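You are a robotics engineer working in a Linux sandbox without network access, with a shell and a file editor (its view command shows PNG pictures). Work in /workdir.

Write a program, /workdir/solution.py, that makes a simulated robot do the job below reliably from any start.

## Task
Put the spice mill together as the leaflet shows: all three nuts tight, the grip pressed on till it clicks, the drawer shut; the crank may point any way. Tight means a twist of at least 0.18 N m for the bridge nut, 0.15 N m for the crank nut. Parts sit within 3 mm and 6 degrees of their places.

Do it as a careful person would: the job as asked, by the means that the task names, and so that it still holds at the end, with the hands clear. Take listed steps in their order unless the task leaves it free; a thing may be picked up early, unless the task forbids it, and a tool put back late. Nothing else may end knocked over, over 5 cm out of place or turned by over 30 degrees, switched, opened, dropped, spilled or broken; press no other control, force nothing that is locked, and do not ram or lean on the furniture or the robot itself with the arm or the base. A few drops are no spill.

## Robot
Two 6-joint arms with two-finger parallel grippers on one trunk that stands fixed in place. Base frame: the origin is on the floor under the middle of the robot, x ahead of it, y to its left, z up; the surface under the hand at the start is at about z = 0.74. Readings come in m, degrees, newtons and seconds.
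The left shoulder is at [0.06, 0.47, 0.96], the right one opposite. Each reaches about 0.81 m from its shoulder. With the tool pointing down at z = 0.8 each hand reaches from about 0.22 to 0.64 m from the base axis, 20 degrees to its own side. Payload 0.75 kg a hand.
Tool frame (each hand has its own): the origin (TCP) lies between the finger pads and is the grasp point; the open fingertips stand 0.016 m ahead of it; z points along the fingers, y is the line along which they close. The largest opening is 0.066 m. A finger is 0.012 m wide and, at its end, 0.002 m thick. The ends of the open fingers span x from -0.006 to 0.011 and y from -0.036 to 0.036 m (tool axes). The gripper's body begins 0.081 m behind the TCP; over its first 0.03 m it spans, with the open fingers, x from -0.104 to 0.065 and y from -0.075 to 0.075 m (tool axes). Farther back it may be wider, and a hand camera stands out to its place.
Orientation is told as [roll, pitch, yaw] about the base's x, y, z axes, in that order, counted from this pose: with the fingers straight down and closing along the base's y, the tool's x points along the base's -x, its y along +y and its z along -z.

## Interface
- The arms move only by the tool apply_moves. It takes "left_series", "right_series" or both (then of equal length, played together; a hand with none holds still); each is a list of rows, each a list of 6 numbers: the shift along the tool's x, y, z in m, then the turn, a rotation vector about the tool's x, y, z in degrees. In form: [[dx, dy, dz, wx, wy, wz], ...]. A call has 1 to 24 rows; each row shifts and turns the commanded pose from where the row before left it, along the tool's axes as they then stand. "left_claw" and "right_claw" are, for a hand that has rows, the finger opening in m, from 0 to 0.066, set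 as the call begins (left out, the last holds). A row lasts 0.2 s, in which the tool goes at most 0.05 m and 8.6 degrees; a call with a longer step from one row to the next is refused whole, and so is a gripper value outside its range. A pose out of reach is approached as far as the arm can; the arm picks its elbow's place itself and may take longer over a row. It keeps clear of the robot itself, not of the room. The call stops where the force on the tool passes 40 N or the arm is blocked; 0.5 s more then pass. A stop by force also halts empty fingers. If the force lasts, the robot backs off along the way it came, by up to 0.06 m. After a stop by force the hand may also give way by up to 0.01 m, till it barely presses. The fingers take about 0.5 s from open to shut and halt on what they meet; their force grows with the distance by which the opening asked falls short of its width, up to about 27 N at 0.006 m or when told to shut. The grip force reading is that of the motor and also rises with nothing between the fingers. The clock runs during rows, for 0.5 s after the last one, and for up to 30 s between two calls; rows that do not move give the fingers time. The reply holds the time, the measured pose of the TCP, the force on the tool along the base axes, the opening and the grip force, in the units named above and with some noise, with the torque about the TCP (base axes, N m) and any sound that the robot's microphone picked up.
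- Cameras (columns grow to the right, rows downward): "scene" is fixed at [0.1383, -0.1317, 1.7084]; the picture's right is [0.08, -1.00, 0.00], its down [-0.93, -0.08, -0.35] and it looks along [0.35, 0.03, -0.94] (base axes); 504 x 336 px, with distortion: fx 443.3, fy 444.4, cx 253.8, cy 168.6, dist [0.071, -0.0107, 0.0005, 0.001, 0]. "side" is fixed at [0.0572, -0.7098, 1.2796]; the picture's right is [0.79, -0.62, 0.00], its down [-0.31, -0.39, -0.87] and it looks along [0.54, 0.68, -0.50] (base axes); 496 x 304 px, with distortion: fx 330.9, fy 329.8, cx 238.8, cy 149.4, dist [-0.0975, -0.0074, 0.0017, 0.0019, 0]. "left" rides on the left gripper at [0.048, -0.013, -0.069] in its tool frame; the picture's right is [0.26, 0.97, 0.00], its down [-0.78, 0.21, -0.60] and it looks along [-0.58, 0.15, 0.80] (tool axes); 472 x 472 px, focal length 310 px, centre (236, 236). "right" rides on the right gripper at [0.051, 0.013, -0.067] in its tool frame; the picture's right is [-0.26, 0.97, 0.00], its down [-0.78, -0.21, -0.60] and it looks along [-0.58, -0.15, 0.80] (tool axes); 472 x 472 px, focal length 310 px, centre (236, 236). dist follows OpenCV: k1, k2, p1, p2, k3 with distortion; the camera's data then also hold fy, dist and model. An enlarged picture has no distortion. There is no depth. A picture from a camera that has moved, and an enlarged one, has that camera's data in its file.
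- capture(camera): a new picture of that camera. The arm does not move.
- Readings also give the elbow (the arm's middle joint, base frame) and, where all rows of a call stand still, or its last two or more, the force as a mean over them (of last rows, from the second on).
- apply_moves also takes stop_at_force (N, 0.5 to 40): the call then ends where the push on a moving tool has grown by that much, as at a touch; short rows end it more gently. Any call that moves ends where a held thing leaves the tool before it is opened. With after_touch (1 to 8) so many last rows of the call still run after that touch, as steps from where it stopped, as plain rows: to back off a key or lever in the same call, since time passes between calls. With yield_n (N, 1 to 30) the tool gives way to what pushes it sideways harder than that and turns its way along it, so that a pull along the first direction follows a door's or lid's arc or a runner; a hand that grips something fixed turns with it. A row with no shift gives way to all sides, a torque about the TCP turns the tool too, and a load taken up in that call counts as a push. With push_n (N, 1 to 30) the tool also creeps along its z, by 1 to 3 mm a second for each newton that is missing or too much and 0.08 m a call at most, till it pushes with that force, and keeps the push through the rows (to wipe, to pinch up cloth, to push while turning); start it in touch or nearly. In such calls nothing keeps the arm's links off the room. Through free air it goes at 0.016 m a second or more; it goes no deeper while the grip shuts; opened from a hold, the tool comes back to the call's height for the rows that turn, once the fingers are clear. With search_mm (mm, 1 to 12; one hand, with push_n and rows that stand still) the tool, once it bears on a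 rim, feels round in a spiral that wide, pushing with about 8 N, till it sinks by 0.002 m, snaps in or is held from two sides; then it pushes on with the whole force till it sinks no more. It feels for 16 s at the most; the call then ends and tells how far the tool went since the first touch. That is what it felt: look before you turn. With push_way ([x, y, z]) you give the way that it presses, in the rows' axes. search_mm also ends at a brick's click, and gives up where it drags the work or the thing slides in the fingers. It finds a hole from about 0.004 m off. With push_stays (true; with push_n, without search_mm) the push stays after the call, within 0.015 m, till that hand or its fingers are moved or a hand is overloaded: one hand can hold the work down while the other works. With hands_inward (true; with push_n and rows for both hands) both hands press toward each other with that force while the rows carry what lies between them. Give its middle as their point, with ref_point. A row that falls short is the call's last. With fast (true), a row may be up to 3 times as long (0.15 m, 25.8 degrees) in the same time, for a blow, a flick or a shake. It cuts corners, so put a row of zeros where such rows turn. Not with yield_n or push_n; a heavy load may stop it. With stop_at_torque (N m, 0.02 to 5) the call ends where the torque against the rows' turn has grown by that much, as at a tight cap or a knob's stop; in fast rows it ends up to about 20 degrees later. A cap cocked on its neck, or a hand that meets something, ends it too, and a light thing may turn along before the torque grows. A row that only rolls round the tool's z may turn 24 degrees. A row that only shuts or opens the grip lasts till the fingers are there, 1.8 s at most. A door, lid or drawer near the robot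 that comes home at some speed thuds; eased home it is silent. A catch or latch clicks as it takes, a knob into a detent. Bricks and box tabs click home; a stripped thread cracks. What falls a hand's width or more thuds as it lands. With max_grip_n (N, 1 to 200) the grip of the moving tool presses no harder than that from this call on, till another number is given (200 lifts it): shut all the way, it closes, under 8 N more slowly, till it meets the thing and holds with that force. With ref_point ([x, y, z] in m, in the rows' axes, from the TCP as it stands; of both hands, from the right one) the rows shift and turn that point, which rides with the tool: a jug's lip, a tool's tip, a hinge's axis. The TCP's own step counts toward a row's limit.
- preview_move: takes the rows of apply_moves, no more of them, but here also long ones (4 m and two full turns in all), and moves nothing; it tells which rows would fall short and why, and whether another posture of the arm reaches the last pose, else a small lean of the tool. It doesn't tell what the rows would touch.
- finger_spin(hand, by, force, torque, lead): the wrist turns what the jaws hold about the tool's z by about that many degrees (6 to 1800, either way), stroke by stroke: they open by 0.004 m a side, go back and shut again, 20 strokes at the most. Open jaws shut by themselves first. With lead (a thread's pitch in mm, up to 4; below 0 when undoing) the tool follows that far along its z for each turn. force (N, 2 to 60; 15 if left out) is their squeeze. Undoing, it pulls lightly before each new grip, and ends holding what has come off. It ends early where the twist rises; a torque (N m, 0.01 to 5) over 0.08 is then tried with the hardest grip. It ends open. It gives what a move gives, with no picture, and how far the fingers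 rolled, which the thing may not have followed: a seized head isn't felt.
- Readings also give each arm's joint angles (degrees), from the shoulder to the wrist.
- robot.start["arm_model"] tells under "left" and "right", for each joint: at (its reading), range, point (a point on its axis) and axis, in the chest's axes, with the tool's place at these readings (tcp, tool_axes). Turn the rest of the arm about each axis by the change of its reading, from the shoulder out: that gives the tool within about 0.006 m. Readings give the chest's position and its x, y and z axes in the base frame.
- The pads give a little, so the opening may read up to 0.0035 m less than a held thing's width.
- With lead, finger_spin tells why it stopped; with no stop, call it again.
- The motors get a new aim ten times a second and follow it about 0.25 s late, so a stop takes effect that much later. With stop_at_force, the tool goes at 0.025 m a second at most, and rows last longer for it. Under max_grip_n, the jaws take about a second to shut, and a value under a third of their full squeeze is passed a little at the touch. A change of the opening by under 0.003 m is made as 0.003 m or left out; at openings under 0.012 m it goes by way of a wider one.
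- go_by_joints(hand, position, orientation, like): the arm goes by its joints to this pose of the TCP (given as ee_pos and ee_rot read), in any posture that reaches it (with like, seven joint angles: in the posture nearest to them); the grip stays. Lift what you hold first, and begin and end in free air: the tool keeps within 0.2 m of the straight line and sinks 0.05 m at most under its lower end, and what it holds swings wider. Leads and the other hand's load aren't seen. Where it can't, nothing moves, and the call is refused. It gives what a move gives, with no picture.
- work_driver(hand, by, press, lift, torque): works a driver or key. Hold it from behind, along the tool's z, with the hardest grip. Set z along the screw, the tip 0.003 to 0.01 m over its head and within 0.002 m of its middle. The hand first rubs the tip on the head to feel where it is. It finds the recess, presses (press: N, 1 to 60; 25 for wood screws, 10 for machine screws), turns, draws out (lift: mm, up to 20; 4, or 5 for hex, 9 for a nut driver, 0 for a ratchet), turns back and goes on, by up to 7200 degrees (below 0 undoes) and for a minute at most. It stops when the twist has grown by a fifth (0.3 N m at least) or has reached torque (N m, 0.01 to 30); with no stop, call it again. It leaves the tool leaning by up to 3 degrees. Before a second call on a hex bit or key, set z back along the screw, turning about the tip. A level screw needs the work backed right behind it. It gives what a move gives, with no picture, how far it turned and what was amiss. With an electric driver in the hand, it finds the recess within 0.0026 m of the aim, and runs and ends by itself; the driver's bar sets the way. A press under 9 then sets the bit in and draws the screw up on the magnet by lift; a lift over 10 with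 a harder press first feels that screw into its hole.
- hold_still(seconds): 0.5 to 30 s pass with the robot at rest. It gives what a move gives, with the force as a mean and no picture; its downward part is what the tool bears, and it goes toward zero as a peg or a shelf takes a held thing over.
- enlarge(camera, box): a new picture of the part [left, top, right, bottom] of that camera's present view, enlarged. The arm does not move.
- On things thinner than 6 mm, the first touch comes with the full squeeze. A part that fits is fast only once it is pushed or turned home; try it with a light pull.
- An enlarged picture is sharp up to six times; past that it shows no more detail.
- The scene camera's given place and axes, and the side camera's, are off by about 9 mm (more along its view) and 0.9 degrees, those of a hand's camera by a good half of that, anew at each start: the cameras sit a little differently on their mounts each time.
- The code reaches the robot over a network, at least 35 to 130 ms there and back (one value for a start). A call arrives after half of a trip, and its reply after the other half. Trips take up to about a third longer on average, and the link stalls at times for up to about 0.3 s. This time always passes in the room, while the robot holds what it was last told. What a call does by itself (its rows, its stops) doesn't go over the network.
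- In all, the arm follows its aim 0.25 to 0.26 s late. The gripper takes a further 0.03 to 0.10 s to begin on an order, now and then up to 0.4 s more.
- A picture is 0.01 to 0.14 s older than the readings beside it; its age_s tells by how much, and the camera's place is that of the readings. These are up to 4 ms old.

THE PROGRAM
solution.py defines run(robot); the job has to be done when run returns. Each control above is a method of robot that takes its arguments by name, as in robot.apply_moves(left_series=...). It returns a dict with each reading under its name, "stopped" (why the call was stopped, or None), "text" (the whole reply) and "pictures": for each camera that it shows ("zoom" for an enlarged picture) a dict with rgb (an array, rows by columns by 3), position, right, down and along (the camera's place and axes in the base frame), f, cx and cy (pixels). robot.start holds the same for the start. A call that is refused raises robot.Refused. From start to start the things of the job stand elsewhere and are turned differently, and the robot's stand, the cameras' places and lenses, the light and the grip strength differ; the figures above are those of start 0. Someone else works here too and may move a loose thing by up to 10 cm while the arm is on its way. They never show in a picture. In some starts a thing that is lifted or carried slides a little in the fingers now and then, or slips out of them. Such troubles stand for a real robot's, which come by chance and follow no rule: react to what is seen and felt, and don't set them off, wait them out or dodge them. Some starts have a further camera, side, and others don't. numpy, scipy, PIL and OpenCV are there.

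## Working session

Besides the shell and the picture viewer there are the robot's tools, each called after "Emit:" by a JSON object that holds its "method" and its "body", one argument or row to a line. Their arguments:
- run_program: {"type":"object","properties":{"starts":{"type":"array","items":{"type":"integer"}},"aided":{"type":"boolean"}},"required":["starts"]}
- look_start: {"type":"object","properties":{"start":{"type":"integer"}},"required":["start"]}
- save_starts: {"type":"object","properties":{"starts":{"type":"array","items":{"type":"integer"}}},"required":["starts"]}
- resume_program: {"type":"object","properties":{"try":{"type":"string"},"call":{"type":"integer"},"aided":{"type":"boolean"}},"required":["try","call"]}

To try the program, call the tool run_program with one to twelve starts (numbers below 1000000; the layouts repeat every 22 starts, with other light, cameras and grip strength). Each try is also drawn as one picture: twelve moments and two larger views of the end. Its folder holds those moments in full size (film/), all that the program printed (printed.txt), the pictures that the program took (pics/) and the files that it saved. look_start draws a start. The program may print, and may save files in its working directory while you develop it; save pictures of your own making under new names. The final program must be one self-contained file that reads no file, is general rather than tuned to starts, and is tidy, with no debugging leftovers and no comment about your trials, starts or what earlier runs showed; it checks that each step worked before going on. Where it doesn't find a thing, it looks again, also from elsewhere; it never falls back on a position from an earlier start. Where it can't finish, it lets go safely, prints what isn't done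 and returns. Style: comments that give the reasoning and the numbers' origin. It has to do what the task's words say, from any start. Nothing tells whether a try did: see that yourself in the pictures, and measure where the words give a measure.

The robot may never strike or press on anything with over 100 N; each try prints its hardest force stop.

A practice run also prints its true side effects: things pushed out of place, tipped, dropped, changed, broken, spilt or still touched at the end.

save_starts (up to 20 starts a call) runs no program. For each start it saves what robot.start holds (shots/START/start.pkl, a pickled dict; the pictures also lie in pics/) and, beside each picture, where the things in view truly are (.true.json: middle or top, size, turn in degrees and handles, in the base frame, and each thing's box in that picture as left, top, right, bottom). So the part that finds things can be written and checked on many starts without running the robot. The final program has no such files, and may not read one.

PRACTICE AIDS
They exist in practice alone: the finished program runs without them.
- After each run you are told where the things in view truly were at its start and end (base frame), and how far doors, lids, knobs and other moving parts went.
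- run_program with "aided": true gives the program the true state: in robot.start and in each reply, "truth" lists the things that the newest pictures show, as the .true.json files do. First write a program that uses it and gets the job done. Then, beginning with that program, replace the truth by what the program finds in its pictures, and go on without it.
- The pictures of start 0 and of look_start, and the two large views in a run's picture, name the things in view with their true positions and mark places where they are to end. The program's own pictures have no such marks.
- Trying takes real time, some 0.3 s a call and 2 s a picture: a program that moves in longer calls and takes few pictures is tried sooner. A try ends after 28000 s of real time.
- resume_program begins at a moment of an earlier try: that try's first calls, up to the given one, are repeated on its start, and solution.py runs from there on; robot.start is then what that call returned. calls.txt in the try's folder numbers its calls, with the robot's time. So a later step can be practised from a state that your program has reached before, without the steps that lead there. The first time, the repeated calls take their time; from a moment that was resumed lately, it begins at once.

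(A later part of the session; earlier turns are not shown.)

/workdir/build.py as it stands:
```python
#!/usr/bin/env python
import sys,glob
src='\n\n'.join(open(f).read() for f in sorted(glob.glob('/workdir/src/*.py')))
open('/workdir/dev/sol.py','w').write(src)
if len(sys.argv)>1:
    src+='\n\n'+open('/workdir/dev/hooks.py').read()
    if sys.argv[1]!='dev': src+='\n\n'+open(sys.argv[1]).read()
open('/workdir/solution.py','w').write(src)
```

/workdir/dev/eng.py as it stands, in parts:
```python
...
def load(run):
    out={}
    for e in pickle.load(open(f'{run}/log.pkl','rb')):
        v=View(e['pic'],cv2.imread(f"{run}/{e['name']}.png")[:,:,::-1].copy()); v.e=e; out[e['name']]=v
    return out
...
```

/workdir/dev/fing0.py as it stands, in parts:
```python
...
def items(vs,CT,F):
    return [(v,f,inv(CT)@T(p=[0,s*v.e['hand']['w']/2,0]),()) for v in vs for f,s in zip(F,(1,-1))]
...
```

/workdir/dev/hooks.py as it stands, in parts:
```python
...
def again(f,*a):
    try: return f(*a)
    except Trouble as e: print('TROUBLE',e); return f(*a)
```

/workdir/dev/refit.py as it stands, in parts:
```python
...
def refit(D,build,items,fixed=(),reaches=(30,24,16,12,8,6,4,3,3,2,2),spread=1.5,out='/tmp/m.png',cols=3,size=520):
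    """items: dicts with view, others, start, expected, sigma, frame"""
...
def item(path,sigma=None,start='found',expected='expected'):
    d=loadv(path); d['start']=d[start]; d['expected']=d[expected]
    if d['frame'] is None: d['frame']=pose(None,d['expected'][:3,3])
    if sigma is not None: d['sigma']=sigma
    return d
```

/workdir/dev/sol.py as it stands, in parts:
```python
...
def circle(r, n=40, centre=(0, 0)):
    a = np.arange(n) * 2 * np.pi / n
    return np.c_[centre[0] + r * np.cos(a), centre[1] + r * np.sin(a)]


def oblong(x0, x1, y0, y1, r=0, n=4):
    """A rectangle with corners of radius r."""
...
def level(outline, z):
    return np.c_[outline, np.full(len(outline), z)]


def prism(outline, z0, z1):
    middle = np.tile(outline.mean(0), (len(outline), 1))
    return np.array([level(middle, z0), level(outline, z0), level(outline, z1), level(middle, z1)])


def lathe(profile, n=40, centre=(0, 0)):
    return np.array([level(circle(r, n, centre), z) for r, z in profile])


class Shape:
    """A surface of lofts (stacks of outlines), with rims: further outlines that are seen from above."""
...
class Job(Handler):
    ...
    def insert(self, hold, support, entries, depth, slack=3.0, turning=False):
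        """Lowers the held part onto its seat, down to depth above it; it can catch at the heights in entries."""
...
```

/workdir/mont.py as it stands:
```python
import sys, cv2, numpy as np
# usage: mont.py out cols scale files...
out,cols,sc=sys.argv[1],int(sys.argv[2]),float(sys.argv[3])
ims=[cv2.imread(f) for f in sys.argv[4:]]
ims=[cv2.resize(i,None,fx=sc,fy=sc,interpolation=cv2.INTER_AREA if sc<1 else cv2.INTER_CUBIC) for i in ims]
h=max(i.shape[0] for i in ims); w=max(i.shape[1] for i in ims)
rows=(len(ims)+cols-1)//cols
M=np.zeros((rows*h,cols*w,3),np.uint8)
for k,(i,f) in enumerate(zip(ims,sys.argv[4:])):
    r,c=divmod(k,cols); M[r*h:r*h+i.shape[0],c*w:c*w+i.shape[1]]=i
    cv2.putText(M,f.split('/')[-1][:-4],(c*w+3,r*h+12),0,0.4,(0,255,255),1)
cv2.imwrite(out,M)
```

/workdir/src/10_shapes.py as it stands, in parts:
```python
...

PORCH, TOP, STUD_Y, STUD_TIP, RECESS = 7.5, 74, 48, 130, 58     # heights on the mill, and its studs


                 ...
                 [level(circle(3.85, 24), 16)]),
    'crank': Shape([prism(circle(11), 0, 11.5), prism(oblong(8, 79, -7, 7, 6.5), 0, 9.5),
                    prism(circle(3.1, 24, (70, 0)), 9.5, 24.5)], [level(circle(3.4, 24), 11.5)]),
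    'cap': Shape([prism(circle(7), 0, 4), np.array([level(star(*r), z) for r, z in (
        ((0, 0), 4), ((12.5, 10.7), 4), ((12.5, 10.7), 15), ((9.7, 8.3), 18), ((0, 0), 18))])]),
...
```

```bash
cd /workdir && cat src/80_steps.py dev/hooks.py dev/x10.py dev/x9.py dev/x8.py dev/x1.py dev/refit.py dev/rf_nut.py show.sh
```

```text
# ---------------------------------------------------------------------------------------------------------------
# The leaflet's steps
# ---------------------------------------------------------------------------------------------------------------

class Job(Handler):
    def align(self, arm, support):
        """How far the mill, or a part in it, is seen off its place by this arm's reckoning here and now."""
        view = arm.look()
        mill = self.see_mill(arm, view=view)
        mill = np.eye(4) if mill is None else mill
        if support is self.mill:
            return mill
        at = mill @ support.pose
        sigma = (0.4, 0.4, 0.4, 0.6, 0.6, 0.1) if support.kind == 'spindle' else (1, 1, 0.5, 0.5, 0.5, 4)
        others = [(t.shape, t.pose if arm.held and t is arm.held[0] else mill @ t.pose) for t in self.things if t is not support]
        found = locate(view, support.shape, at, sigma, pose(None, at[:3, 3]), others, reach=4)
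        return found.pose @ inv(support.pose) if found.score > 0.3 else mill

    def insert(self, hold, support, entries, depth, slack=3.0, turning=False):
        """Lowers the held part onto its seat, down to depth above it; it can catch at the heights in entries."""
        arm = hold.arm
        self.seen = np.eye(4)

        def tool(height):
            return self.seen @ shift(z=height) @ hold.pose @ inv(arm.held[1])

        self.travel(arm, self.raised(arm, tool(entries[0] + 8), 22))
        arm.line(tool(entries[0] + 18), 6)
        for entry in entries:
            self.lower(arm, tool(entry + 9), step=10)
            self.seen = self.align(arm, support)
            self.see_held(arm)
            self.lower(arm, tool(entry + 5))
            arm.settle(tool(entry + 4), 0.5, 4, 4, 5)
        return self.lower(arm, tool(depth), slack, entries[-1] - depth - 2, self.seen if turning else None)

    def stroke(self, hold, torque, fast):
        """Shuts the fingers on a nut and turns it down.  Gives the angle, and whether the twist rose to torque."""
        arm, axis = hold.arm, self.seen @ hold.pose
        start = arm.pose
        angles = np.linspace(0, hold.stroke, int(hold.stroke / (15 if fast else 7.5)) + 2)[1:]
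        # Three rows stand still while the fingers shut.
        arm.follow([start] * 3 + [axis @ turn(2, -a) @ inv(axis) @ start for a in angles], 0, fast=fast, stop_at_torque=torque)
        print('   stroke', gap(start, arm.pose)[5].round(), arm.force, arm.torque, round(arm.width, 1))
        return -gap(start, arm.pose)[5], 'torque' in (arm.reply['stopped'] or '')

    def swing_back(self, hold, height):
        """Opens the fingers and takes them back to where a stroke begins, on a nut at a height above its seat."""
        arm, axis = hold.arm, self.seen @ hold.pose
        arm.ease()
        arm.held = None

        def tool(angle, lift):
            return axis @ turn(2, angle) @ shift(z=height + lift) @ hold.grasp.pose @ SHALLOW

        angle = heading((inv(axis) @ arm.pose)[:2, 1]) - 90
        # The shoulder's friction can let the hand sag by 15 mm on the way, so it goes back that much higher.
        path = [tool(wrap(a), 14) for a in np.linspace(wrap(angle + 90) - 90, 0, int(hold.stroke / 15) + 2)]
        arm.follow([arm.pose] * 3 + path + [tool(0, lift) for lift in (8, 3, 0)], hold.grasp.opening, fast=True)
        print('   back', gap(tool(0, 0), arm.pose), arm.force)
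        arm.settle(tool(0, 0), 2.5, 3, 3)
# ======== dev hooks ========
import pickle, os, sys, json
np.set_printoptions(precision=2,suppress=True,linewidth=200)
NAMES={'spice drawer':'drawer','burr spindle':'spindle','ring burr':'ring','copper hopper':'hopper','mill bridge':'bridge','mill crank':'crank','bridge nut':'nut','crank nut':'cap','crank grip':'grip','spindle block':'block'}
class Rec:
    """counts calls, keeps a log of the moves"""
    def __init__(s,robot,n=0): s.r=robot; s.start=robot.start; s.Refused=robot.Refused; s.n=n; s.t=0; s.log=open('moves.txt','w')
    def __getattr__(s,name):
        f=getattr(s.r,name)
        def g(**k):
            r=f(**k); s.n+=1; s.t=r.get('t',s.t); s.text=r.get('text','')
            if name not in('capture','enlarge'):
                for side in ('left','right'):
                    if side+'_series' in k or k.get('hand')==side or name=='hold_still':
                        rows=np.array(k.get(side+'_series',[[0]*6])); 
                        print(s.n,r['t'],name[:5],side[0],len(rows),(rows.sum(0)*[1e3,1e3,1e3,1,1,1]).round(1),{a:b for a,b in k.items() if 'series' not in a},'->',r[side+'_ee_pos'],r[side+'_ee_rot'],'F',r[side+'_ft_force'],'T',r[side+'_wrist_torque'],'w',r[side+'_gripper_width'],r[side+'_grasp_force'],extra(r),file=s.log,flush=True)
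                if extra(r): print('   !',s.n,str(extra(r))[:150])
            return r
        return g
def extra(r): return {k:v for k,v in r.items() if not k.startswith(('left_','right_','chest')) and k not in('t','text','pictures','truth') and v and 'allow' not in k and 'so far' not in k} or ''
ROBOT=[None]; NPIC=[0]
def dbg(view,items,tag):
    sc=2 if view.size.max()<600 else 1
    im=cv2.resize(view.rgb[:,:,::-1],None,fx=sc,fy=sc,interpolation=cv2.INTER_CUBIC)
    for shape,M,oth in items:
        P,n=view.outline(shape,M,oth,4)
        if len(P)==0: continue
        u=view.pixels(P); off,w=view.nearest_edges(u,n,2)
        for p,o,k in zip(u,off,w): cv2.circle(im,tuple(np.int32(((p+0.5)*sc-0.5)*8)),7,(0,255,0) if abs(o)<1 and k>0.3 else (255,0,255),-1,cv2.LINE_AA,3)
    cv2.imwrite(f'd{ROBOT[0].n:04d}_{tag}.jpg',im)
KIND={id(s):k for k,s in SHAPES.items()}
_locate=locate
def locate(view,shape,expected,sigma,frame=None,others=(),*a,**k):
    f=_locate(view,shape,expected,sigma,frame,others,*a,**k); tag=KIND.get(id(shape),'x')
    dbg(view,[(shape,f.pose,others)],tag)
    c=shift(*shape.middle) if tag=='mill' else np.eye(4)
    print(f'   see {ROBOT[0].n} {tag} {f.score:.2f} n{f.count} d',gap(expected@c,f.pose@c))
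    pickle.dump(dict(rgb=view.rgb,f=view.f,centre=view.centre,camera=view.camera,blockers=[(KIND.get(id(s),'finger%d'%(s is FINGER_MASKS[1])),M) for s,M in view.blockers],expected=expected,found=f.pose,sigma=sigma,frame=frame,others=[(KIND.get(id(s)),M) for s,M in others]),open(f'v{ROBOT[0].n:04d}_{tag}.pkl','wb'))
    return f
def snap(arm,tag,at=None,size=None):
    v=arm.look(at,size); cv2.imwrite(f's{ROBOT[0].n:04d}_{tag}.jpg',v.rgb[:,:,::-1]); return v
def scene_snap(cell,tag,at=(0,0,100),half=130,cam='scene'):
    lens=cell.robot.start['pictures'][cam] if cam in cell.robot.start['pictures'] else cell.lenses[cam]
    v=View(lens,cell.arms[0].base@camera_pose(lens)); u=v.pixels(np.array(at,float)); h=half*v.f/norm(v.camera[:3,3]-at)
    r=cell.robot.enlarge(camera=cam,box=[int(x) for x in (u[0]-h*1.3,u[1]-h,u[0]+h*1.3,u[1]+h)])
    cv2.imwrite(f's{ROBOT[0].n:04d}_{tag}.jpg',r['pictures']['zoom']['rgb'][:,:,::-1]); return r
def truth(cell,*kinds,near=1e9):
    r=cell.robot.capture(camera='scene'); t=r.get('truth') or []; t=t['things'] if isinstance(t,dict) else t
    for x in t:
        p=apply(cell.truebase,np.array(x['centre'])*1e3)
        if NAMES.get(x['name']) in kinds and norm(p[:2])<near: print('   TRUTH',x['name'],p,'yaw',x['yaw'],{k:v for k,v in x.items() if k not in('name','centre','size','yaw','box','foot_top_z') and v})
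class Pk(pickle.Pickler):
    def persistent_id(s,o):
        if isinstance(o,Rec): return 'robot'
        if isinstance(o,Shape): return KIND.get(id(o))
    def reducer_override(s,o):
        if isinstance(o,type) and globals().get(o.__name__) is o: return (str,('CLS:'+o.__name__,))
        return NotImplemented
def state(o,memo):
    if isinstance(o,Rec): return ('@robot',)
    if isinstance(o,Shape): return ('@shape',KIND.get(id(o)))
    if type(o).__name__ in globals() and hasattr(o,'__dict__'):
        if id(o) not in memo: memo[id(o)]=d={'@cls':type(o).__name__}; d.update({k:state(v,memo) for k,v in o.__dict__.items()})
        return memo[id(o)]
    if type(o) in(list,tuple): return type(o)(state(v,memo) for v in o)
    if type(o) is dict: return {k:state(v,memo) for k,v in o.items()}
    return o
def unstate(o,robot,memo):
    if type(o) is tuple and o and isinstance(o[0],str) and o[0]=='@robot': return robot
    if type(o) is tuple and o and isinstance(o[0],str) and o[0]=='@shape': return SHAPES.get(o[1])
    if type(o) is dict and '@cls' in o:
        if id(o) not in memo:
            c=globals()['Job' if o['@cls']=='Cell' and 'Job' in globals() else o['@cls']]; memo[id(o)]=x=c.__new__(c); x.__dict__.update({k:unstate(v,robot,memo) for k,v in o.items() if k!='@cls'})
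        return memo[id(o)]
    if type(o) in(list,tuple): return type(o)(unstate(v,robot,memo) for v in o)
    if type(o) is dict: return {k:unstate(v,robot,memo) for k,v in o.items()}
    return o
def save(cell,tag):
    cell.arms[0].take(cell.robot.hold_still(seconds=0.5))
    pickle.dump((cell.robot.n,state(cell,{}),cell.robot.start),open(f'ck_{tag}.pkl','wb')); print(f'CHECKPOINT {tag} call {cell.robot.n} t {cell.robot.t} wall {time.time()-T0:.0f}')
def restore(robot,path):
    n,st,start=pickle.load(open(path,'rb')); r=Rec(robot,n); ROBOT[0]=r; cell=unstate(st,r,{})
    for a in cell.arms: a.take(robot.start)
    r.start=start
    if not hasattr(cell,'stand'): cell.stand=Thing('stand',cell.arms[0].base); cell.things.append(cell.stand)
    return cell
T0=time.time()
def again(f,*a):
    try: return f(*a)
    except Trouble as e: print('TROUBLE',e); return f(*a)
def run(robot):
    c=restore(robot,'/workdir/runs/026_start9/ck_nuts.pkl')
    seat=shift(z=142); spindle=[t for t in c.things if t.kind=='spindle'][0]
    hold=again(c.fetch,'crank',partial(hold_on_mill,[seat@turn(2,a) for a in range(0,360,15)],(0,0,27))); arm=hold.arm; t=arm.held[0]
    c.hold=hold; save(c,'crank_held')
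    left=c.insert(hold,spindle,(21.5,),1.5); print('LEFT',left)
    c.see_held(arm); print('part at',to_vector(inv(c.seen)@arm.pose@arm.held[1]))
    c.let_go(arm,30); snap(arm,'crank'); truth(c,'crank','spindle'); t.pose=hold.pose; t.loose=False
    save(c,'crank')
    seat=shift(z=153.5)
    hold=again(c.fetch,'cap',partial(hold_for_turning,seat)); arm=hold.arm; nut=arm.held[0]; print('stroke',hold.stroke)
    left=c.insert(hold,spindle,(10,),5,4.5); print('LEFT',left)
    c.see_held(arm); print('part at',to_vector(inv(c.seen)@arm.pose@arm.held[1])); truth(c,'cap','crank','spindle'); c.hold=hold
    save(c,'cap_on')
    z=8
    for k in range(4):
        a,t=c.stroke(hold,0.2,True); c.swing_back(hold,z); truth(c,'cap','crank','spindle')
def twist(arm,axis): return (arm.torque+np.cross(arm.pose[:3,3]-axis[:3,3],arm.force)/1e3)[2]
def curve(c,hold,z,n):
    arm=hold.arm; axis=c.seen@hold.pose
    for s in range(n):
        arm.jaws(0); out=[]
        for k in range(int(hold.stroke/19)):
            st=arm.pose; arm.follow([axis@turn(2,-a)@inv(axis)@st for a in (6.3,12.6,19)]); out.append(twist(arm,axis))
        print('twists',np.array(out),arm.force,arm.width); truth(c,'nut','bridge',near=90)
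        c.swing_back(hold,z)
def run(robot):
    c=restore(robot,'/workdir/runs/025_start9/ck_snug.pkl'); hold=c.hold; arm=hold.arm
    curve(c,hold,1,7)
    arm.line(shift(z=12)@arm.pose@shift(z=-45),6); c.park(arm)
    nut=[t for t in c.things if t.kind=='nut' and t.pose[1,3]>0][0]; room=c.room(nut)
    hold=min((hold_for_turning(nut.pose,a,g,room) for a in c.arms for g in grasps_for('nut')),key=lambda h:h.cost+h.grasp.cost); arm=hold.arm
    print(arm.side,hold.stroke,180-slant(hold.grasp.pose))
    P=hold.pose@hold.grasp.pose@SHALLOW
    c.travel(arm,shift(z=22)@P,42); c.seen=c.align(arm,c.mill); arm.settle(c.seen@P,2,2,2)
    c.hold=hold; save(c,'at1')
    curve(c,hold,0,4)
    arm.line(shift(z=12)@arm.pose@shift(z=-45),6); save(c,'nuts')
def run(robot):
    c=restore(robot,'/workdir/runs/023_start9/ck_tight1.pkl'); arm=c.hold.arm
    nut=[t for t in c.things if t.kind=='nut' and t.pose[2,3]>100][0]; nut.loose=False; nut.pose=shift(0,48,122)
    arm.jaws(42); arm.line(shift(z=12)@arm.pose@shift(z=-45),6); truth(c,'nut','bridge',near=90)
    seat=shift(0,-48,122)
    hold=again(c.fetch,'nut',partial(hold_for_turning,seat)); arm=hold.arm; nut=arm.held[0]; print('stroke',hold.stroke)
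    left=c.insert(hold,c.mill,(8,),3,4.5); print('LEFT',left)
    c.see_held(arm); print('part at',to_vector(inv(c.seen)@arm.pose@arm.held[1])); truth(c,'nut',near=90); c.hold=hold
    save(c,'nut_on')
    z=6.5; a,t=c.stroke(hold,0.15,False); P=arm.pose
    arm.line(shift(z=25)@P,4); print('PULL',gap(P,arm.pose),arm.force); truth(c,'nut',near=90); arm.line(shift(z=-25)@arm.pose,4); print(gap(P,arm.pose),arm.force)
    for k in range(30):
        z-=a/360; c.swing_back(hold,max(z,0))
        if k%5==0 or t:
            nut.pose=c.seen@seat@shift(z=z); view=arm.look(nut.middle,45); f=locate(view,nut.shape,nut.pose,(.7,.7,1,1,1,.1),others=c.scenery(nut)); print('Z',round(z,2),(inv(c.seen@seat)@f.pose)[2,3],c.robot.t)
        if t: break
        a,t=c.stroke(hold,0.12,True)
    nut.pose=seat; nut.loose=False
    save(c,'snug'); truth(c,'nut','bridge',near=90); axis=c.seen@seat
    arm.jaws(0)
    for k in range(14):
        arm.line(axis@turn(2,-8)@inv(axis)@arm.pose,3); print(k,heading(arm.pose[:2,1]).round(),arm.force,arm.torque,arm.width); truth(c,'nut',near=90)
    truth(c,'bridge')
def run(robot):
    robot=ROBOT[0]=Rec(robot); cell=Cell(robot)
    for a in cell.arms: a.swing(PARKED[a.side])
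    cell.find_mill()
    LAY=pickle.load(open('/workdir/dev/layouts.pkl','rb'))
    m=min((l['mill'] for l in LAY.values()),key=lambda m:norm(np.array(m[:2])+cell.base[:2,3])); cell.truebase=shift(-m[0],-m[1],-740)
    picture=overview(robot,apply(inv(cell.base),level(oblong(*WORK_AREA),0))); T=Tints(View(picture,cell.scene))
    t=robot.capture(camera='scene')['truth']; t=t['things'] if isinstance(t,dict) else t
    for k in LOOSE:
        b,f=T.search(k,cell.scenery(),(4,4,2,.5,.5,8)); M=f.pose
        if k=='ring': M=shift(*apply(cell.truebase,[np.array(x['centre'])*1e3 for x in t if x['name']=='ring burr'][0])[:2])
        cell.things.append(Thing(k,M)); print(k,round(b,2),to_vector(M))
        if k=='block': cell.things.append(Thing('spindle',M@shift(z=18)))
    for a in cell.arms:
        cell.travel(a,lean((-150,100 if a.side=='left' else -100,300),heading(-a.shoulder),0))
        print('eye',a.find_eye(),a.eye[:3,3]); cell.calibrate(a); cell.park(a)
    print(cell.unknowns,to_vector(cell.arms[0].base),to_vector(cell.truebase))
    for arm,q,mill,root in cell.sightings: print(arm.side,q,to_vector(shift(z=-TOP)@arm.pose_at(q)@mill@shift(z=TOP)))
    save(cell,'cal')
"""joint fit of shape parameters and poses to saved views (v*.pkl)"""
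import sys,pickle; sys.path.insert(0,'/workdir/dev')
from sol import *
np.set_printoptions(precision=2,suppress=True,linewidth=200)
def shp(k): return FINGER_MASKS[int(k[-1])] if k.startswith('finger') else SHAPES.get(k)
def loadv(path):
    d=pickle.load(open(path,'rb'))
    v=View(dict(rgb=d['rgb'],f=d['f'],cx=d['centre'][0]+.5,cy=d['centre'][1]+.5),d['camera'],[(shp(k),M) for k,M in d['blockers']])
    d['others']=[(shp(k),M) for k,M in d['others'] if k]; d['view']=v; return d
def outline_idx(view,shape,M,others,spacing=5):
    P,n=view.outline(shape,M,others,spacing)
    L=apply(inv(M),P); a,b=shape.points[shape.edges[:,0]],shape.points[shape.edges[:,1]]; ab=b-a
    t=np.clip(((L[:,None]-a)*ab).sum(2)/((ab**2).sum(1)+1e-9),0,1); d=norm(L[:,None]-a-t[...,None]*ab,axis=2); e=d.argmin(1)
    return P,n,e,t[np.arange(len(e)),e]
def dots(view,shape,M,oth):
    im=view.rgb[:,:,::-1].copy(); P,n=view.outline(shape,M,oth,4); u=view.pixels(P); off,w=view.nearest_edges(u,n,2)
    for p,o,k in zip(u,off,w): cv2.circle(im,tuple(np.int32(p*8)),9,(0,255,0) if abs(o)<1 and k>0.3 else (255,0,255),-1,cv2.LINE_AA,3)
    return im,float((w*(abs(off)<1)).mean())
def sheet(ims,cols,out,size=520):
    ims=[cv2.resize(i,(size,size*i.shape[0]//i.shape[1]),interpolation=cv2.INTER_AREA) for i in ims]; h=max(i.shape[0] for i in ims)
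    ims=[np.pad(i,((0,h-i.shape[0]),(0,0),(0,0))) for i in ims]+[np.zeros((h,size,3),np.uint8)]*(-len(ims)%cols)
    cv2.imwrite(out,np.vstack([np.hstack(ims[i:i+cols]) for i in range(0,len(ims),cols)]))
def refit(D,build,items,fixed=(),reaches=(30,24,16,12,8,6,4,3,3,2,2),spread=1.5,out='/tmp/m.png',cols=3,size=520):
    """items: dicts with view, others, start, expected, sigma, frame"""
    K=list(D); x0=np.array([D[k] for k in K],float); x=x0.copy(); nd=len(K)
    mk=lambda x:build(type('d',(),dict(zip(K,x))))
    Ms=[it['start'] for it in items]
    for reach in reaches:
        s=mk(x); ds=[(mk(x+0.01*np.eye(nd)[k]).points-s.points)/0.01 for k in range(nd)]
        Js,F,C=[],[],[]
        for i,it in enumerate(items):
            v,M,fr=it['view'],Ms[i],it['frame']; P,n,e,t=outline_idx(v,s,M,it['others'])
            found,clear=v.nearest_edges(v.pixels(P),n,reach); p=apply(inv(v.camera),P)
            sl=(np.c_[n,-(n*p[:,:2]).sum(1)/p[:,2]]*v.f/p[:,2:])@v.camera[:3,:3].T
            J=np.zeros((len(P),nd+6*len(items)))
            for k in range(nd): J[:,k]=(((ds[k][s.edges[e,0]]*(1-t[:,None])+ds[k][s.edges[e,1]]*t[:,None])@M[:3,:3].T)*sl).sum(1)
            sl=sl@fr[:3,:3]; J[:,nd+6*i:nd+6*i+6]=np.c_[sl,np.radians(np.cross(apply(inv(fr),P),sl))]
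            Js.append(J);F.append(found);C.append(clear*0.1)
        J,F,C=np.vstack(Js),np.concatenate(F),np.concatenate(C)
        sig=np.concatenate([[0.003 if k in fixed else spread for k in K]]+[it['sigma'] for it in items])
        st=np.concatenate([x-x0]+[to_vector(inv(it['frame'])@M@inv(it['expected'])@it['frame']) for it,M in zip(items,Ms)])
        w=C*min(1,(3/reach)**2); w0=w
        for _ in range(8):
            step=np.linalg.solve(J.T@(J*w[:,None])+np.diag(sig**-2.),J.T@(w*F)-st/sig**2); r=F-J@step; w=w0/(1+(r/(0.25*reach))**2)**2
        x=x+step[:nd]; Ms=[it['frame']@from_vector(step[nd+6*i:nd+6*i+6])@inv(it['frame'])@M for i,(it,M) in enumerate(zip(items,Ms))]
    print({k:float(round(v,2)) for k,v in zip(K,x)}); s=mk(x); ims=[]
    for it,M in zip(items,Ms):
        im,sc=dots(it['view'],s,M,it['others']); ims.append(im); print(round(sc,2),to_vector(inv(it['frame'])@M@inv(it['expected'])@it['frame']),to_vector(M))
    sheet(ims,cols,out,size); return x,Ms
def item(path,sigma=None,start='found',expected='expected'):
    d=loadv(path); d['start']=d[start]; d['expected']=d[expected]
    if d['frame'] is None: d['frame']=pose(None,d['expected'][:3,3])
    if sigma is not None: d['sigma']=sigma
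    return d
from refit import *
R='/workdir/runs/019_start9/v%04d_nut.pkl'
its=[item(R%n,(3,3,0.5,.3,.3,.1)) for n in (377,379)]
for it in its: it['expected'][2,3]=0; it['start'][2,3]=0
h=[item(R%n,(2,0.5,2,2,5,2)) for n in (398,405)]
for it in h:
    c=it['view'].camera[:3,3]; top=apply(it['start'],(0,0,16)); it['start']=it['expected']=shift(*(c-top)*0.06)@it['start']
D=dict(r=13,rt=12.2,zt=15.2,z0=6.5,rb0=12.2,zb=5.8,rc=8,hole=3.8,h=16)
def b(d): return Shape([lathe([(0,0),(d.rc,0),(d.rc,d.zb),(d.rb0,d.zb),(d.r,d.z0),(d.r,d.zt),(d.rt,d.h),(0,d.h)])],[level(circle(d.hole,24),d.h),level(circle(d.rt),d.h)])
refit(D,b,its+h,('h','rb0','zb'),cols=2,size=700)
#!/bin/bash
d=$(ls -d runs/*|tail -1); [ -n "$1" ] && d=$(ls -d runs/$1*|tail -1); echo $d; cut -c1-230 $d/printed.txt; date
```

```bash
cd /workdir && ls runs/027_start9 runs/027_start9/pics | head -60; python mont.py /tmp/m.png 3 0.6 runs/027_start9/d*crank.jpg; cat runs/027_start9/printed.txt | cut -c1-200
```

```text
runs/027_start9:
calls.txt
ck_crank_held.pkl
d0858_crank.jpg
d0860_crank.jpg
d0877_crank.jpg
d0884_mill.jpg
film
film.png
moves.txt
pics
printed.txt
solution.py
v0858_crank.pkl
v0860_crank.pkl
v0877_crank.pkl
v0884_mill.pkl

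runs/027_start9/pics:
931_zoom.json
931_zoom.png
933_zoom.json
933_zoom.png
951_zoom.json
951_zoom.png
958_right.json
958_right.png
PLAN crank right 0.7 0.1 [32.36 -0.   16.86] 45 [   0.    0.  142.   -0.   -0. -135.]
   see 858 crank 0.76 n261 d [-0.34 -0.42  0.89 -0.25 -0.63  0.01]
   see 860 crank 0.68 n292 d [ 0.04 -0.24  0.12 -0.06 -0.06  0.07]
before [ 0.07 -0.02 -0.4   0.06 -0.24 -0.26]
width 12.7 [ 0.27 -0.32 -0.5   0.   -0.2  -0.33]
   see 877 crank 0.54 n239 d [-0.34 -0.17  0.27 -0.98  1.06 -0.16]
CHECKPOINT crank_held call 878 t 1249.8 wall 154
    sink [-0.41  0.37 -0.03 -0.05 -0.12  0.22] 0.1 [ 0.5 -0.5  1.1]
   see 884 mill 1.00 n6 d [ 0.39 -0.81 -0.49 -0.02  0.01 -0.01]
Traceback (most recent call last):
  File "solution.py", line 1428, in run
    left=c.insert(hold,spindle,(21.5,),1.5); print('LEFT',left)
  File "solution.py", line 1298, in insert
    self.seen = self.align(arm, support)
                ~~~~~~~~~~^^^^^^^^^^^^^^
  File "solution.py", line 1283, in align
    found = locate(view, support.shape, at, sigma, pose(None, at[:3, 3]), others, reach=4)
  File "solution.py", line 1364, in locate
    f=_locate(view,shape,expected,sigma,frame,others,*a,**k); tag=KIND.get(id(shape),'x')
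  File "solution.py", line 387, in locate
    slid = sorted((view.slide(shape, M, reach, others) for M in guesses or [expected]), key=lambda s: -s[0])
  File "solution.py", line 387, in <genexpr>
    slid = sorted((view.slide(shape, M, reach, others) for M in guesses or [expected]), key=lambda s: -s[0])
                   ~~~~~~~~~~^^^^^^^^^^^^^^^^^^^^^^^^^
  File "solution.py", line 329, in slide
    points, normals = self.outline(shape, M, others, 6)
                      ~~~~~~~~~~~~^^^^^^^^^^^^^^^^^^^^^
  File "solution.py", line 289, in outline
    keep[keep] = ~self.hidden(points[keep], [(shape, M), *others, *self.blockers])
                  ~~~~~~~~~~~^^^^^^^^^^^^^^^^^^^^^^^^^^^^^^^^^^^^^^^^^^^^^^^^^^^^^
  File "solution.py", line 263, in hidden
    near = norm(np.cross(rays, apply(M, shape.middle) - eye), axis=1) < shape.radius
                                        ^^^^^^^^^^^^
AttributeError: 'NoneType' object has no attribute 'middle'
```

View /tmp/m.png

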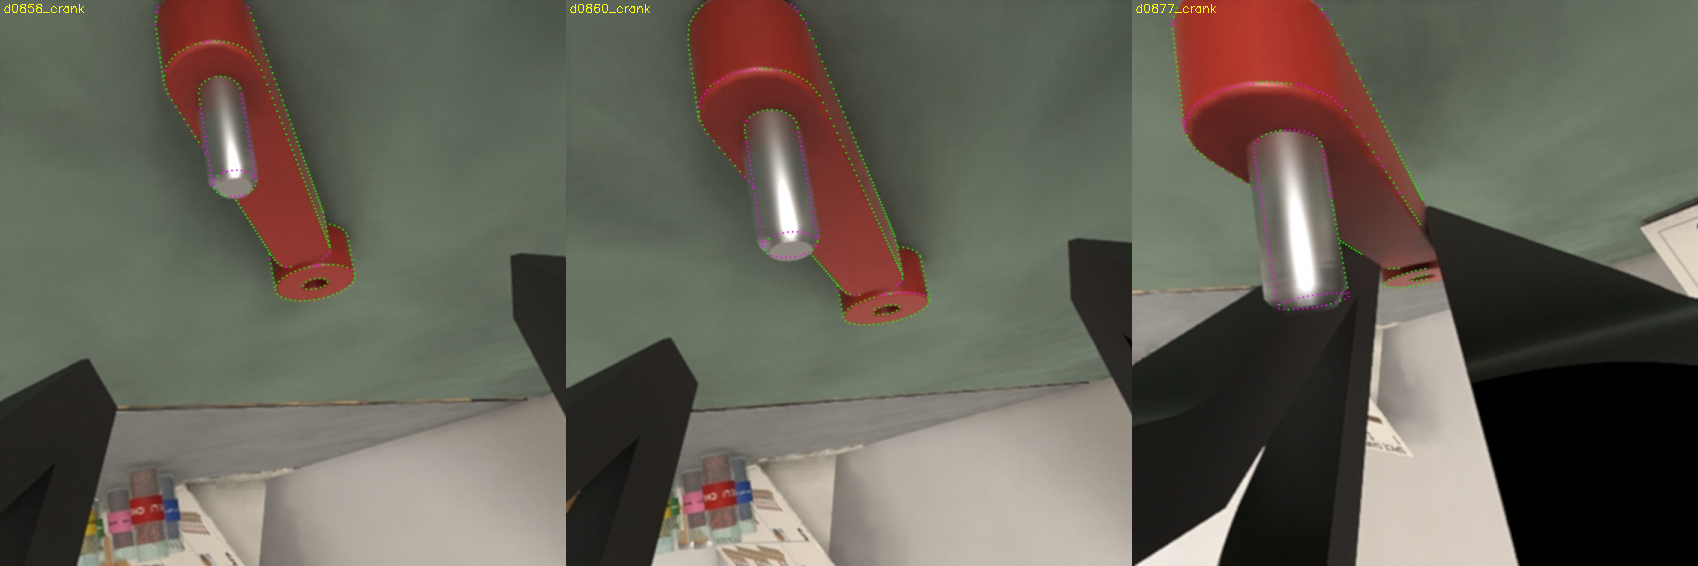

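```bash
cd /workdir && sed -i 's/for t in self.things if t is not support\]/for t in self.things if t.shape and t is not support]/' src/80_steps.py && ./build.py && cat > dev/rf_crank.py <<'E'
from refit import *
R='/workdir/runs/027_start9/v%04d_crank.pkl'
its=[item(R%n,(3,3,1,.5,.5,2)) for n in (858,860)]+[item(R%877,(2,0.7,2,2,5,2))]
D=dict(R=11,H=11.5,w=7,h=9.5,end=78,px=70,pr=3.1,pt=25.5,ch=0.8,hole=3.4,e=0.5)
def b(d):
    o=lambda k:oblong(8,d.end-k,-d.w+k,d.w-k,d.w-k-0.01,6)
    arm=np.array([level(o(0)*0+(40,0),0),level(o(0),0),level(o(0),d.h-d.e),level(o(d.e),d.h),level(o(0)*0+(40,0),d.h)])
    return Shape([prism(circle(d.R),0,d.H),arm,lathe([(d.pr,d.h),(d.pr,d.pt-d.ch),(d.pr-d.ch,d.pt),(0,d.pt)],24,(d.px,0))],[level(circle(d.hole,24),d.H)])
refit(D,b,its,('px','e'),cols=3,size=600)
E
cd dev && python rf_crank.py
```

```text
{'R': 10.89, 'H': 11.68, 'w': 7.06, 'h': 9.82, 'end': 78.95, 'px': 70.0, 'pr': 3.54, 'pt': 25.16, 'ch': 1.23, 'hole': 3.29, 'e': 0.5}
0.79 [-0.26 -0.52  0.23 -0.01 -0.16  0.11] [  -8.3  -284.5     0.12   -0.23   -0.19  138.57]
0.87 [-0.11 -0.06  0.09  0.04  0.09  0.15] [  -8.49 -284.46    0.87   -0.77   -0.11  138.61]
0.88 [ 0.04 -0.2  -0.44  0.46  0.18 -0.31] [ -10.31 -286.45   28.16   -0.39    0.69  138.09]
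```

View /tmp/m.png

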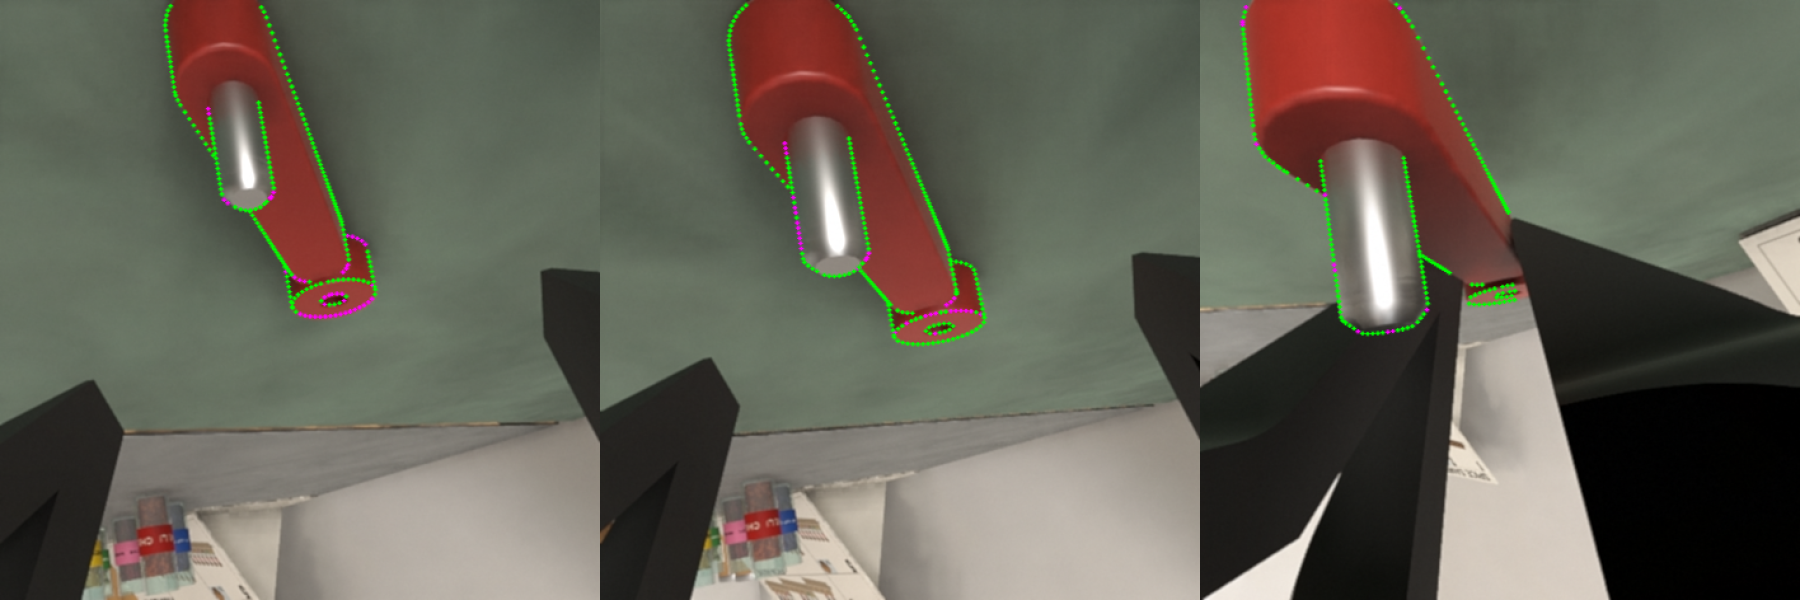

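```bash
cd /workdir && python - <<'E'
import json,glob
f=sorted(glob.glob('shots/9/pics/*scene*.true.json'))[0]
d=json.load(open(f)); t=d['things'] if isinstance(d,dict) else d
for x in t: print({k:v for k,v in x.items() if k!='box'})
E
python - <<'E'
import re
p='/workdir/src/10_shapes.py'; s=open(p).read()
old=s[s.index("    'crank': Shape("):s.index("    'cap': Shape(")]
new="""    'crank': Shape([prism(circle(11), 0, 11.7), prism(oblong(8, 79, -7, 7, 6.9, 6), 0, 9.7),
                    lathe([(3.5, 9.7), (3.5, 24), (2.3, 25.2), (0, 25.2)], 24, (PIN, 0))],
                   [level(circle(3.3, 24), 11.7)]),
"""
s=s.replace(old,new).replace("PORCH, TOP, STUD_Y, STUD_TIP, RECESS = 7.5, 74, 48, 130, 58     # heights on the mill, and its studs","PORCH, TOP, STUD_Y, STUD_TIP, RECESS = 7.5, 74, 48, 130, 58     # heights on the mill, and its studs\nPIN = 70        # from the crank's hub to its pin")
open(p,'w').write(s)
p='/workdir/dev/x10.py'; s=open(p).read()
s=s.replace("026_start9/ck_nuts.pkl","027_start9/ck_crank_held.pkl")
a=s.index("    hold=again(c.fetch,'crank'"); b=s.index("    left=c.insert(hold,spindle,(21.5,)")
s=s[:a]+"    hold=c.hold; arm=hold.arm; t=arm.held[0]\n"+s[b:]
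open('/workdir/dev/x11.py','w').write(s)
E
./build.py dev/x11.py
```

```text
{'name': 'spice drawer', 'centre': [0.352, 0.106, 0.756], 'size': [0.058, 0.089, 0.032], 'yaw': 100.0, 'tilt': 0, 'foot_top_z': [0.74, 0.772]}
{'name': 'burr spindle', 'centre': [0.499, 0.277, 0.805], 'size': [0.026, 0.026, 0.117], 'yaw': -103.0, 'tilt': 0, 'foot_top_z': [0.747, 0.864]}
{'name': 'ring burr', 'centre': [0.298, 0.246, 0.753], 'size': [0.042, 0.042, 0.026], 'yaw': -163.0, 'tilt': 0, 'foot_top_z': [0.74, 0.766]}
{'name': 'copper hopper', 'centre': [0.479, 0.4, 0.757], 'size': [0.068, 0.068, 0.034], 'yaw': -138.0, 'tilt': 0, 'foot_top_z': [0.74, 0.774]}
{'name': 'mill bridge', 'centre': [0.352, -0.193, 0.747], 'size': [0.12, 0.024, 0.014], 'yaw': 40.0, 'tilt': 0, 'foot_top_z': [0.74, 0.754]}
{'name': 'mill crank', 'centre': [0.503, -0.181, 0.752], 'size': [0.09, 0.022, 0.025], 'yaw': 138.0, 'tilt': 0, 'foot_top_z': [0.74, 0.765]}
{'name': 'bridge nut', 'centre': [0.427, -0.095, 0.748], 'size': [0.026, 0.026, 0.016], 'yaw': -69.0, 'tilt': 0, 'foot_top_z': [0.74, 0.756]}
{'name': 'bridge nut', 'centre': [0.268, -0.071, 0.748], 'size': [0.026, 0.026, 0.016], 'yaw': 22.0, 'tilt': 0, 'foot_top_z': [0.74, 0.756]}
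{'name': 'crank nut', 'centre': [0.507, -0.082, 0.749], 'size': [0.025, 0.025, 0.018], 'yaw': -9.0, 'tilt': 0, 'foot_top_z': [0.74, 0.758]}
{'name': 'crank grip', 'centre': [0.291, 0.023, 0.752], 'size': [0.027, 0.027, 0.033], 'yaw': -125.0, 'tilt': 75, 'foot_top_z': [0.729, 0.774]}
{'name': 'spindle block', 'centre': [0.499, 0.277, 0.749], 'size': [0.07, 0.07, 0.018], 'yaw': -103.0, 'tilt': 0, 'foot_top_z': [0.74, 0.758]}
```

Emit:
{"method": "resume_program", "body": {
  "try": "027_start9",
  "call": 878,
  "aided": true
}}

```text
start 9: the program ran to its end; ended at 1413 s after 110 calls; force stops 0; side effects: none; picture: runs/028_start9/film.png
truly, at the start (base frame, m): spice drawer middle [0.352, 0.106, 0.756], turned 100.0 degrees; burr spindle middle [0.499, 0.277, 0.805], turned -103.0 degrees; ring burr middle [0.298, 0.246, 0.753], turned -163.0 degrees; copper hopper middle [0.479, 0.4, 0.757], turned -138.0 degrees; mill bridge middle [0.352, -0.193, 0.747], turned 40.0 degrees; mill crank middle [0.503, -0.181, 0.752], turned 138.0 degrees; bridge nut middle [0.427, -0.095, 0.748], turned -69.0 degrees; bridge nut middle [0.268, -0.071, 0.748], turned 22.0 degrees; crank nut middle [0.507, -0.082, 0.749], turned -9.0 degrees; crank grip middle [0.291, 0.023, 0.752], turned -125.0 degrees; spindle block middle [0.499, 0.277, 0.749], turned -103.0 degrees
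truly, at the end (base frame, m): spice drawer middle [0.352, 0.106, 0.756], turned 100.0 degrees; burr spindle middle [0.537, 0.08, 0.845], turned -124.0 degrees; ring burr middle [0.536, 0.08, 0.811], turned -57.0 degrees; copper hopper middle [0.536, 0.081, 0.831], turned 159.0 degrees; mill bridge middle [0.537, 0.08, 0.855], turned 89.0 degrees; mill crank middle [0.511, 0.058, 0.893], turned -139.0 degrees; bridge nut middle [0.537, 0.128, 0.87], turned -151.0 degrees; bridge nut middle [0.537, 0.032, 0.87], turned 29.0 degrees; crank nut middle [0.625, 0.07, 0.749], turned 174.0 degrees; crank grip middle [0.291, 0.023, 0.752], turned -125.0 degrees; leaflet middle [0.777, 0.001, 0.873], turned -74.0 degrees; spindle block middle [0.492, 0.279, 0.749], turned -103.0 degrees; cacao vial middle [0.527, -0.62, 0.784], turned -69.0 degrees
3 -0.63  0.34  0.02 -0.01  0.26]
   see 953 cap 0.49 n309 d [ 0.03 -0.21 -0.91  0.17 -0.19  0.15]
stroke 102
   see 957 mill 0.85 n51 d [-0.29  0.69 -0.49 -0.03  0.04  0.07]
   see 957 spindle 0.68 n28 d [ 0.01  0.15  0.03 -0.25 -0.06 -0.  ]
   see 958 cap 0.51 n309 d [-0.04 -0.08  0.04 -0.25 -0.15  0.01]
    sink [-0.16 -0.45 20.81 -0.19 -0.29 -0.11] 3.3 [-4.   4.4 -1.4]
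    sink [-0.39 -0.32 12.19  0.11  0.05 -0.26] 0 [ 2.7 -1.5  0.1]
    sink [ 0.18  0.52 12.93  0.01  0.14 -0.02] 4.7 [-0.5  0.3 -0.5]
    sink [ 0.71  0.07 11.61 -0.15  0.01  0.04] 7.4 [0.4 0.  0.2]
    sink [ 1.45 -0.2   7.2  -0.23 -0.11 -0.01] 6.0 [ 1.3 -3.1  8.6]
    wiggle [ 2.59 -0.35  7.1  -0.34 -0.43  0.24] 5.9 [ 2.1 -1.9  5.9]
    wiggle [ 2.39 -0.    7.06 -0.16 -0.5   0.03] 5.9 [ 2.5 -1.7  5.7]
    wiggle [ 2.62 -0.36  7.04 -0.24 -0.62 -0.09] 5.8 [ 2.5 -3.3  7.7]
    wiggle [ 2.24 -0.84  7.12 -0.47 -0.76  0.12] 5.9 [ 4.6 -3.9  7.8]
LEFT 7.120246353856885
   see 973 cap 0.50 n307 d [-0.15 -0.01  0.01 -0.1   0.9   0.1 ]
part at [  2.1   -1.17 165.93  -0.61   0.16   8.79]
   TRUTH burr spindle [  0.23  -0.33 106.  ] yaw -124.0 {}
   TRUTH mill crank [-25.77 -23.33 153.  ] yaw -139.0 {'tilt': 6}
   TRUTH crank nut [  5.23  -0.33 173.  ] yaw 68.0 {'tilt': 1}
CHECKPOINT cap_on call 975 t 1385.8 wall 127
   stroke -101.0 [-3.9  2.8  0.7] [-0.01 -0.09  0.03] 23.8
   back [ 0.47 -0.42  0.21 -0.12  0.38 -0.51] [ 1.  -0.9  1.7]
   TRUTH burr spindle [  0.23  -0.33 105.  ] yaw -124.0 {}
   TRUTH mill crank [-25.77 -23.33 153.  ] yaw -139.0 {'tilt': 6}
   TRUTH crank nut [ 88.23 -10.33   9.  ] yaw 174.0 {}
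   stroke -102.0 [-4.4  3.8 -0.1] [ 0.   -0.03 -0.03] 0.0
   back [ 1.24 -1.03  4.06 -0.69 -0.02 -0.37] [ 1.2 -1.2 -0.1]
   TRUTH burr spindle [  0.23  -0.33 105.  ] yaw -124.0 {}
   TRUTH mill crank [-25.77 -22.33 153.  ] yaw -139.0 {'tilt': 6}
   TRUTH crank nut [ 88.23 -10.33   9.  ] yaw 174.0 {}
   stroke -102.0 [-4.3  2.2  0.1] [-0.07 -0.03  0.01] 0.0
   back [ 1.91  0.97  2.48 -0.4  -0.18 -0.39] [ 0.7 -1.3  1.2]
   TRUTH burr spindle [  0.23  -0.33 105.  ] yaw -124.0 {}
   TRUTH mill crank [-25.77 -22.33 153.  ] yaw -139.0 {'tilt': 6}
   TRUTH crank nut [ 88.23 -10.33   9.  ] yaw 174.0 {}
   stroke -102.0 [-4.8  2.4 -1.5] [ 0.02 -0.09  0.04] 0.0
   back [ 1.13 -1.8  -0.01  0.04  0.11 -0.29] [ 0.8 -2.9  0.6]
   TRUTH burr spindle [  0.23  -0.33 105.  ] yaw -124.0 {}
   TRUTH mill crank [-25.77 -22.33 153.  ] yaw -139.0 {'tilt': 6}
   TRUTH crank nut [ 88.23 -10.33   9.  ] yaw 174.0 {}
```

```bash
cd /workdir && head -32 runs/028_start9/printed.txt | cut -c1-200; ls runs/028_start9/*.jpg; python mont.py /tmp/m.png 4 0.5 runs/028_start9/[ds]*.jpg
```

```text
    sink [ 0.67 -0.22 -0.05  0.11 -0.08 -0.24] 0.3 [0.6 0.6 0.9]
   see 884 mill 1.00 n3 d [ 0.6  -0.85 -0.38 -0.02  0.   -0.03]
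   see 884 spindle 0.51 n29 d [ 0.07 -0.08  0.02  0.26  0.25  0.  ]
   see 885 crank 0.69 n210 d [-0.27 -0.41 -0.09  0.71  0.74 -0.26]
    sink [-0.97  0.3  -0.82 -0.02  0.37  0.17] 0 [0.4 0.3 1.2]
    sink [ 0.11  0.77 19.85 -0.04 -0.09  0.1 ] 0.1 [1.3 0.2 1.8]
    sink [-0.54  0.17 15.05 -0.04 -0.09  0.08] 0 [0.6 0.2 0.1]
    sink [-0.31  0.57 11.65 -0.04 -0.09  0.18] 0.6 [-0.3 -0.5  0.3]
    sink [-0.58  0.07  7.94 -0.04 -0.09  0.07] 0.9 [-0.1  0.   0.4]
    sink [-0.93 -0.13  2.94 -0.04 -0.1   0.15] 0 [1.  0.6 0.6]
    sink [-0.6  -0.03  0.93  0.1  -0.23  0.15] 1.4 [0.8 0.3 2.4]
LEFT 0.9273296232280757
   see 894 crank 0.75 n205 d [-0.17  0.03 -0.02 -0.03  0.02  0.06]
part at [  -0.52    0.12  144.29    0.4    -0.04 -134.81]
   TRUTH burr spindle [  0.23  -0.33 105.  ] yaw -123.0 {}
   TRUTH mill crank [-24.77 -24.33 154.  ] yaw -136.0 {'tilt': 6}
CHECKPOINT crank call 899 t 1275.0 wall 36
PLAN cap right 0.1 0.0 [-3.08  0.   19.46] 20 [-190.  -90.    0.    0.    0.   60.] left 0.0 1.0 [-3.08  0.   19.46] 20 [  0.     0.   153.5    0.     0.     8.62]
   see 904 cap 0.63 n223 d [-1.5  -2.43  3.47  0.06 -0.18 -4.79]
   see 906 cap 0.55 n324 d [-0.12  0.28 -0.34  0.22  0.07  0.43]
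before [-1.14 -0.37 -1.62 -0.45  0.08  0.17]
width 23.8 [-1.44  0.04 -1.62 -0.32  0.1   0.01]
   see 922 cap 0.49 n313 d [-0.66  1.29 -1.48  0.18 -0.53 -0.7 ]
   see 925 cap 0.55 n315 d [ 0.03  0.05 -0.13 -0.13  0.16  0.09]
    sink [ 0.43  0.41 31.35  0.34 -0.33  0.05] 0.1 [-1.3 -0.6  0.8]
    sink [-1.29 -1.76 25.58 -0.38  0.25  0.02] 0 [-1.8 -1.2  0.7]
    sink [-1.07 -1.05 19.58 -0.43  0.38 -0.15] 0 [-1.  -1.1  0.8]
    sink [ 0.19 -0.36 16.65 -0.12  0.11  0.  ] 1.1 [-1.  -1.2  0.2]
    sink [ 1.45  1.93 14.21  0.46 -0.3   0.06] 2.6 [0.  0.7 1.2]
    sink [ 0.39  0.74 10.7   0.54 -0.14  0.12] 3.1 [0.1 1.7 0.9]
    sink [ 0.34 -2.26  5.7  -0.21 -0.07 -0.38] 2.1 [-1.3 -1.1  0.8]
    sink [-1.53 -2.43  0.93 -0.39  0.44  0.05] 1.4 [-1.  -3.7  3.2]
runs/028_start9/d0884_mill.jpg
runs/028_start9/d0884_spindle.jpg
runs/028_start9/d0885_crank.jpg
runs/028_start9/d0894_crank.jpg
runs/028_start9/d0904_cap.jpg
runs/028_start9/d0906_cap.jpg
runs/028_start9/d0922_cap.jpg
runs/028_start9/d0925_cap.jpg
runs/028_start9/d0941_cap.jpg
runs/028_start9/d0943_cap.jpg
runs/028_start9/d0953_cap.jpg
runs/028_start9/d0957_mill.jpg
runs/028_start9/d0957_spindle.jpg
runs/028_start9/d0958_cap.jpg
runs/028_start9/d0973_cap.jpg
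runs/028_start9/s0897_crank.jpg
```

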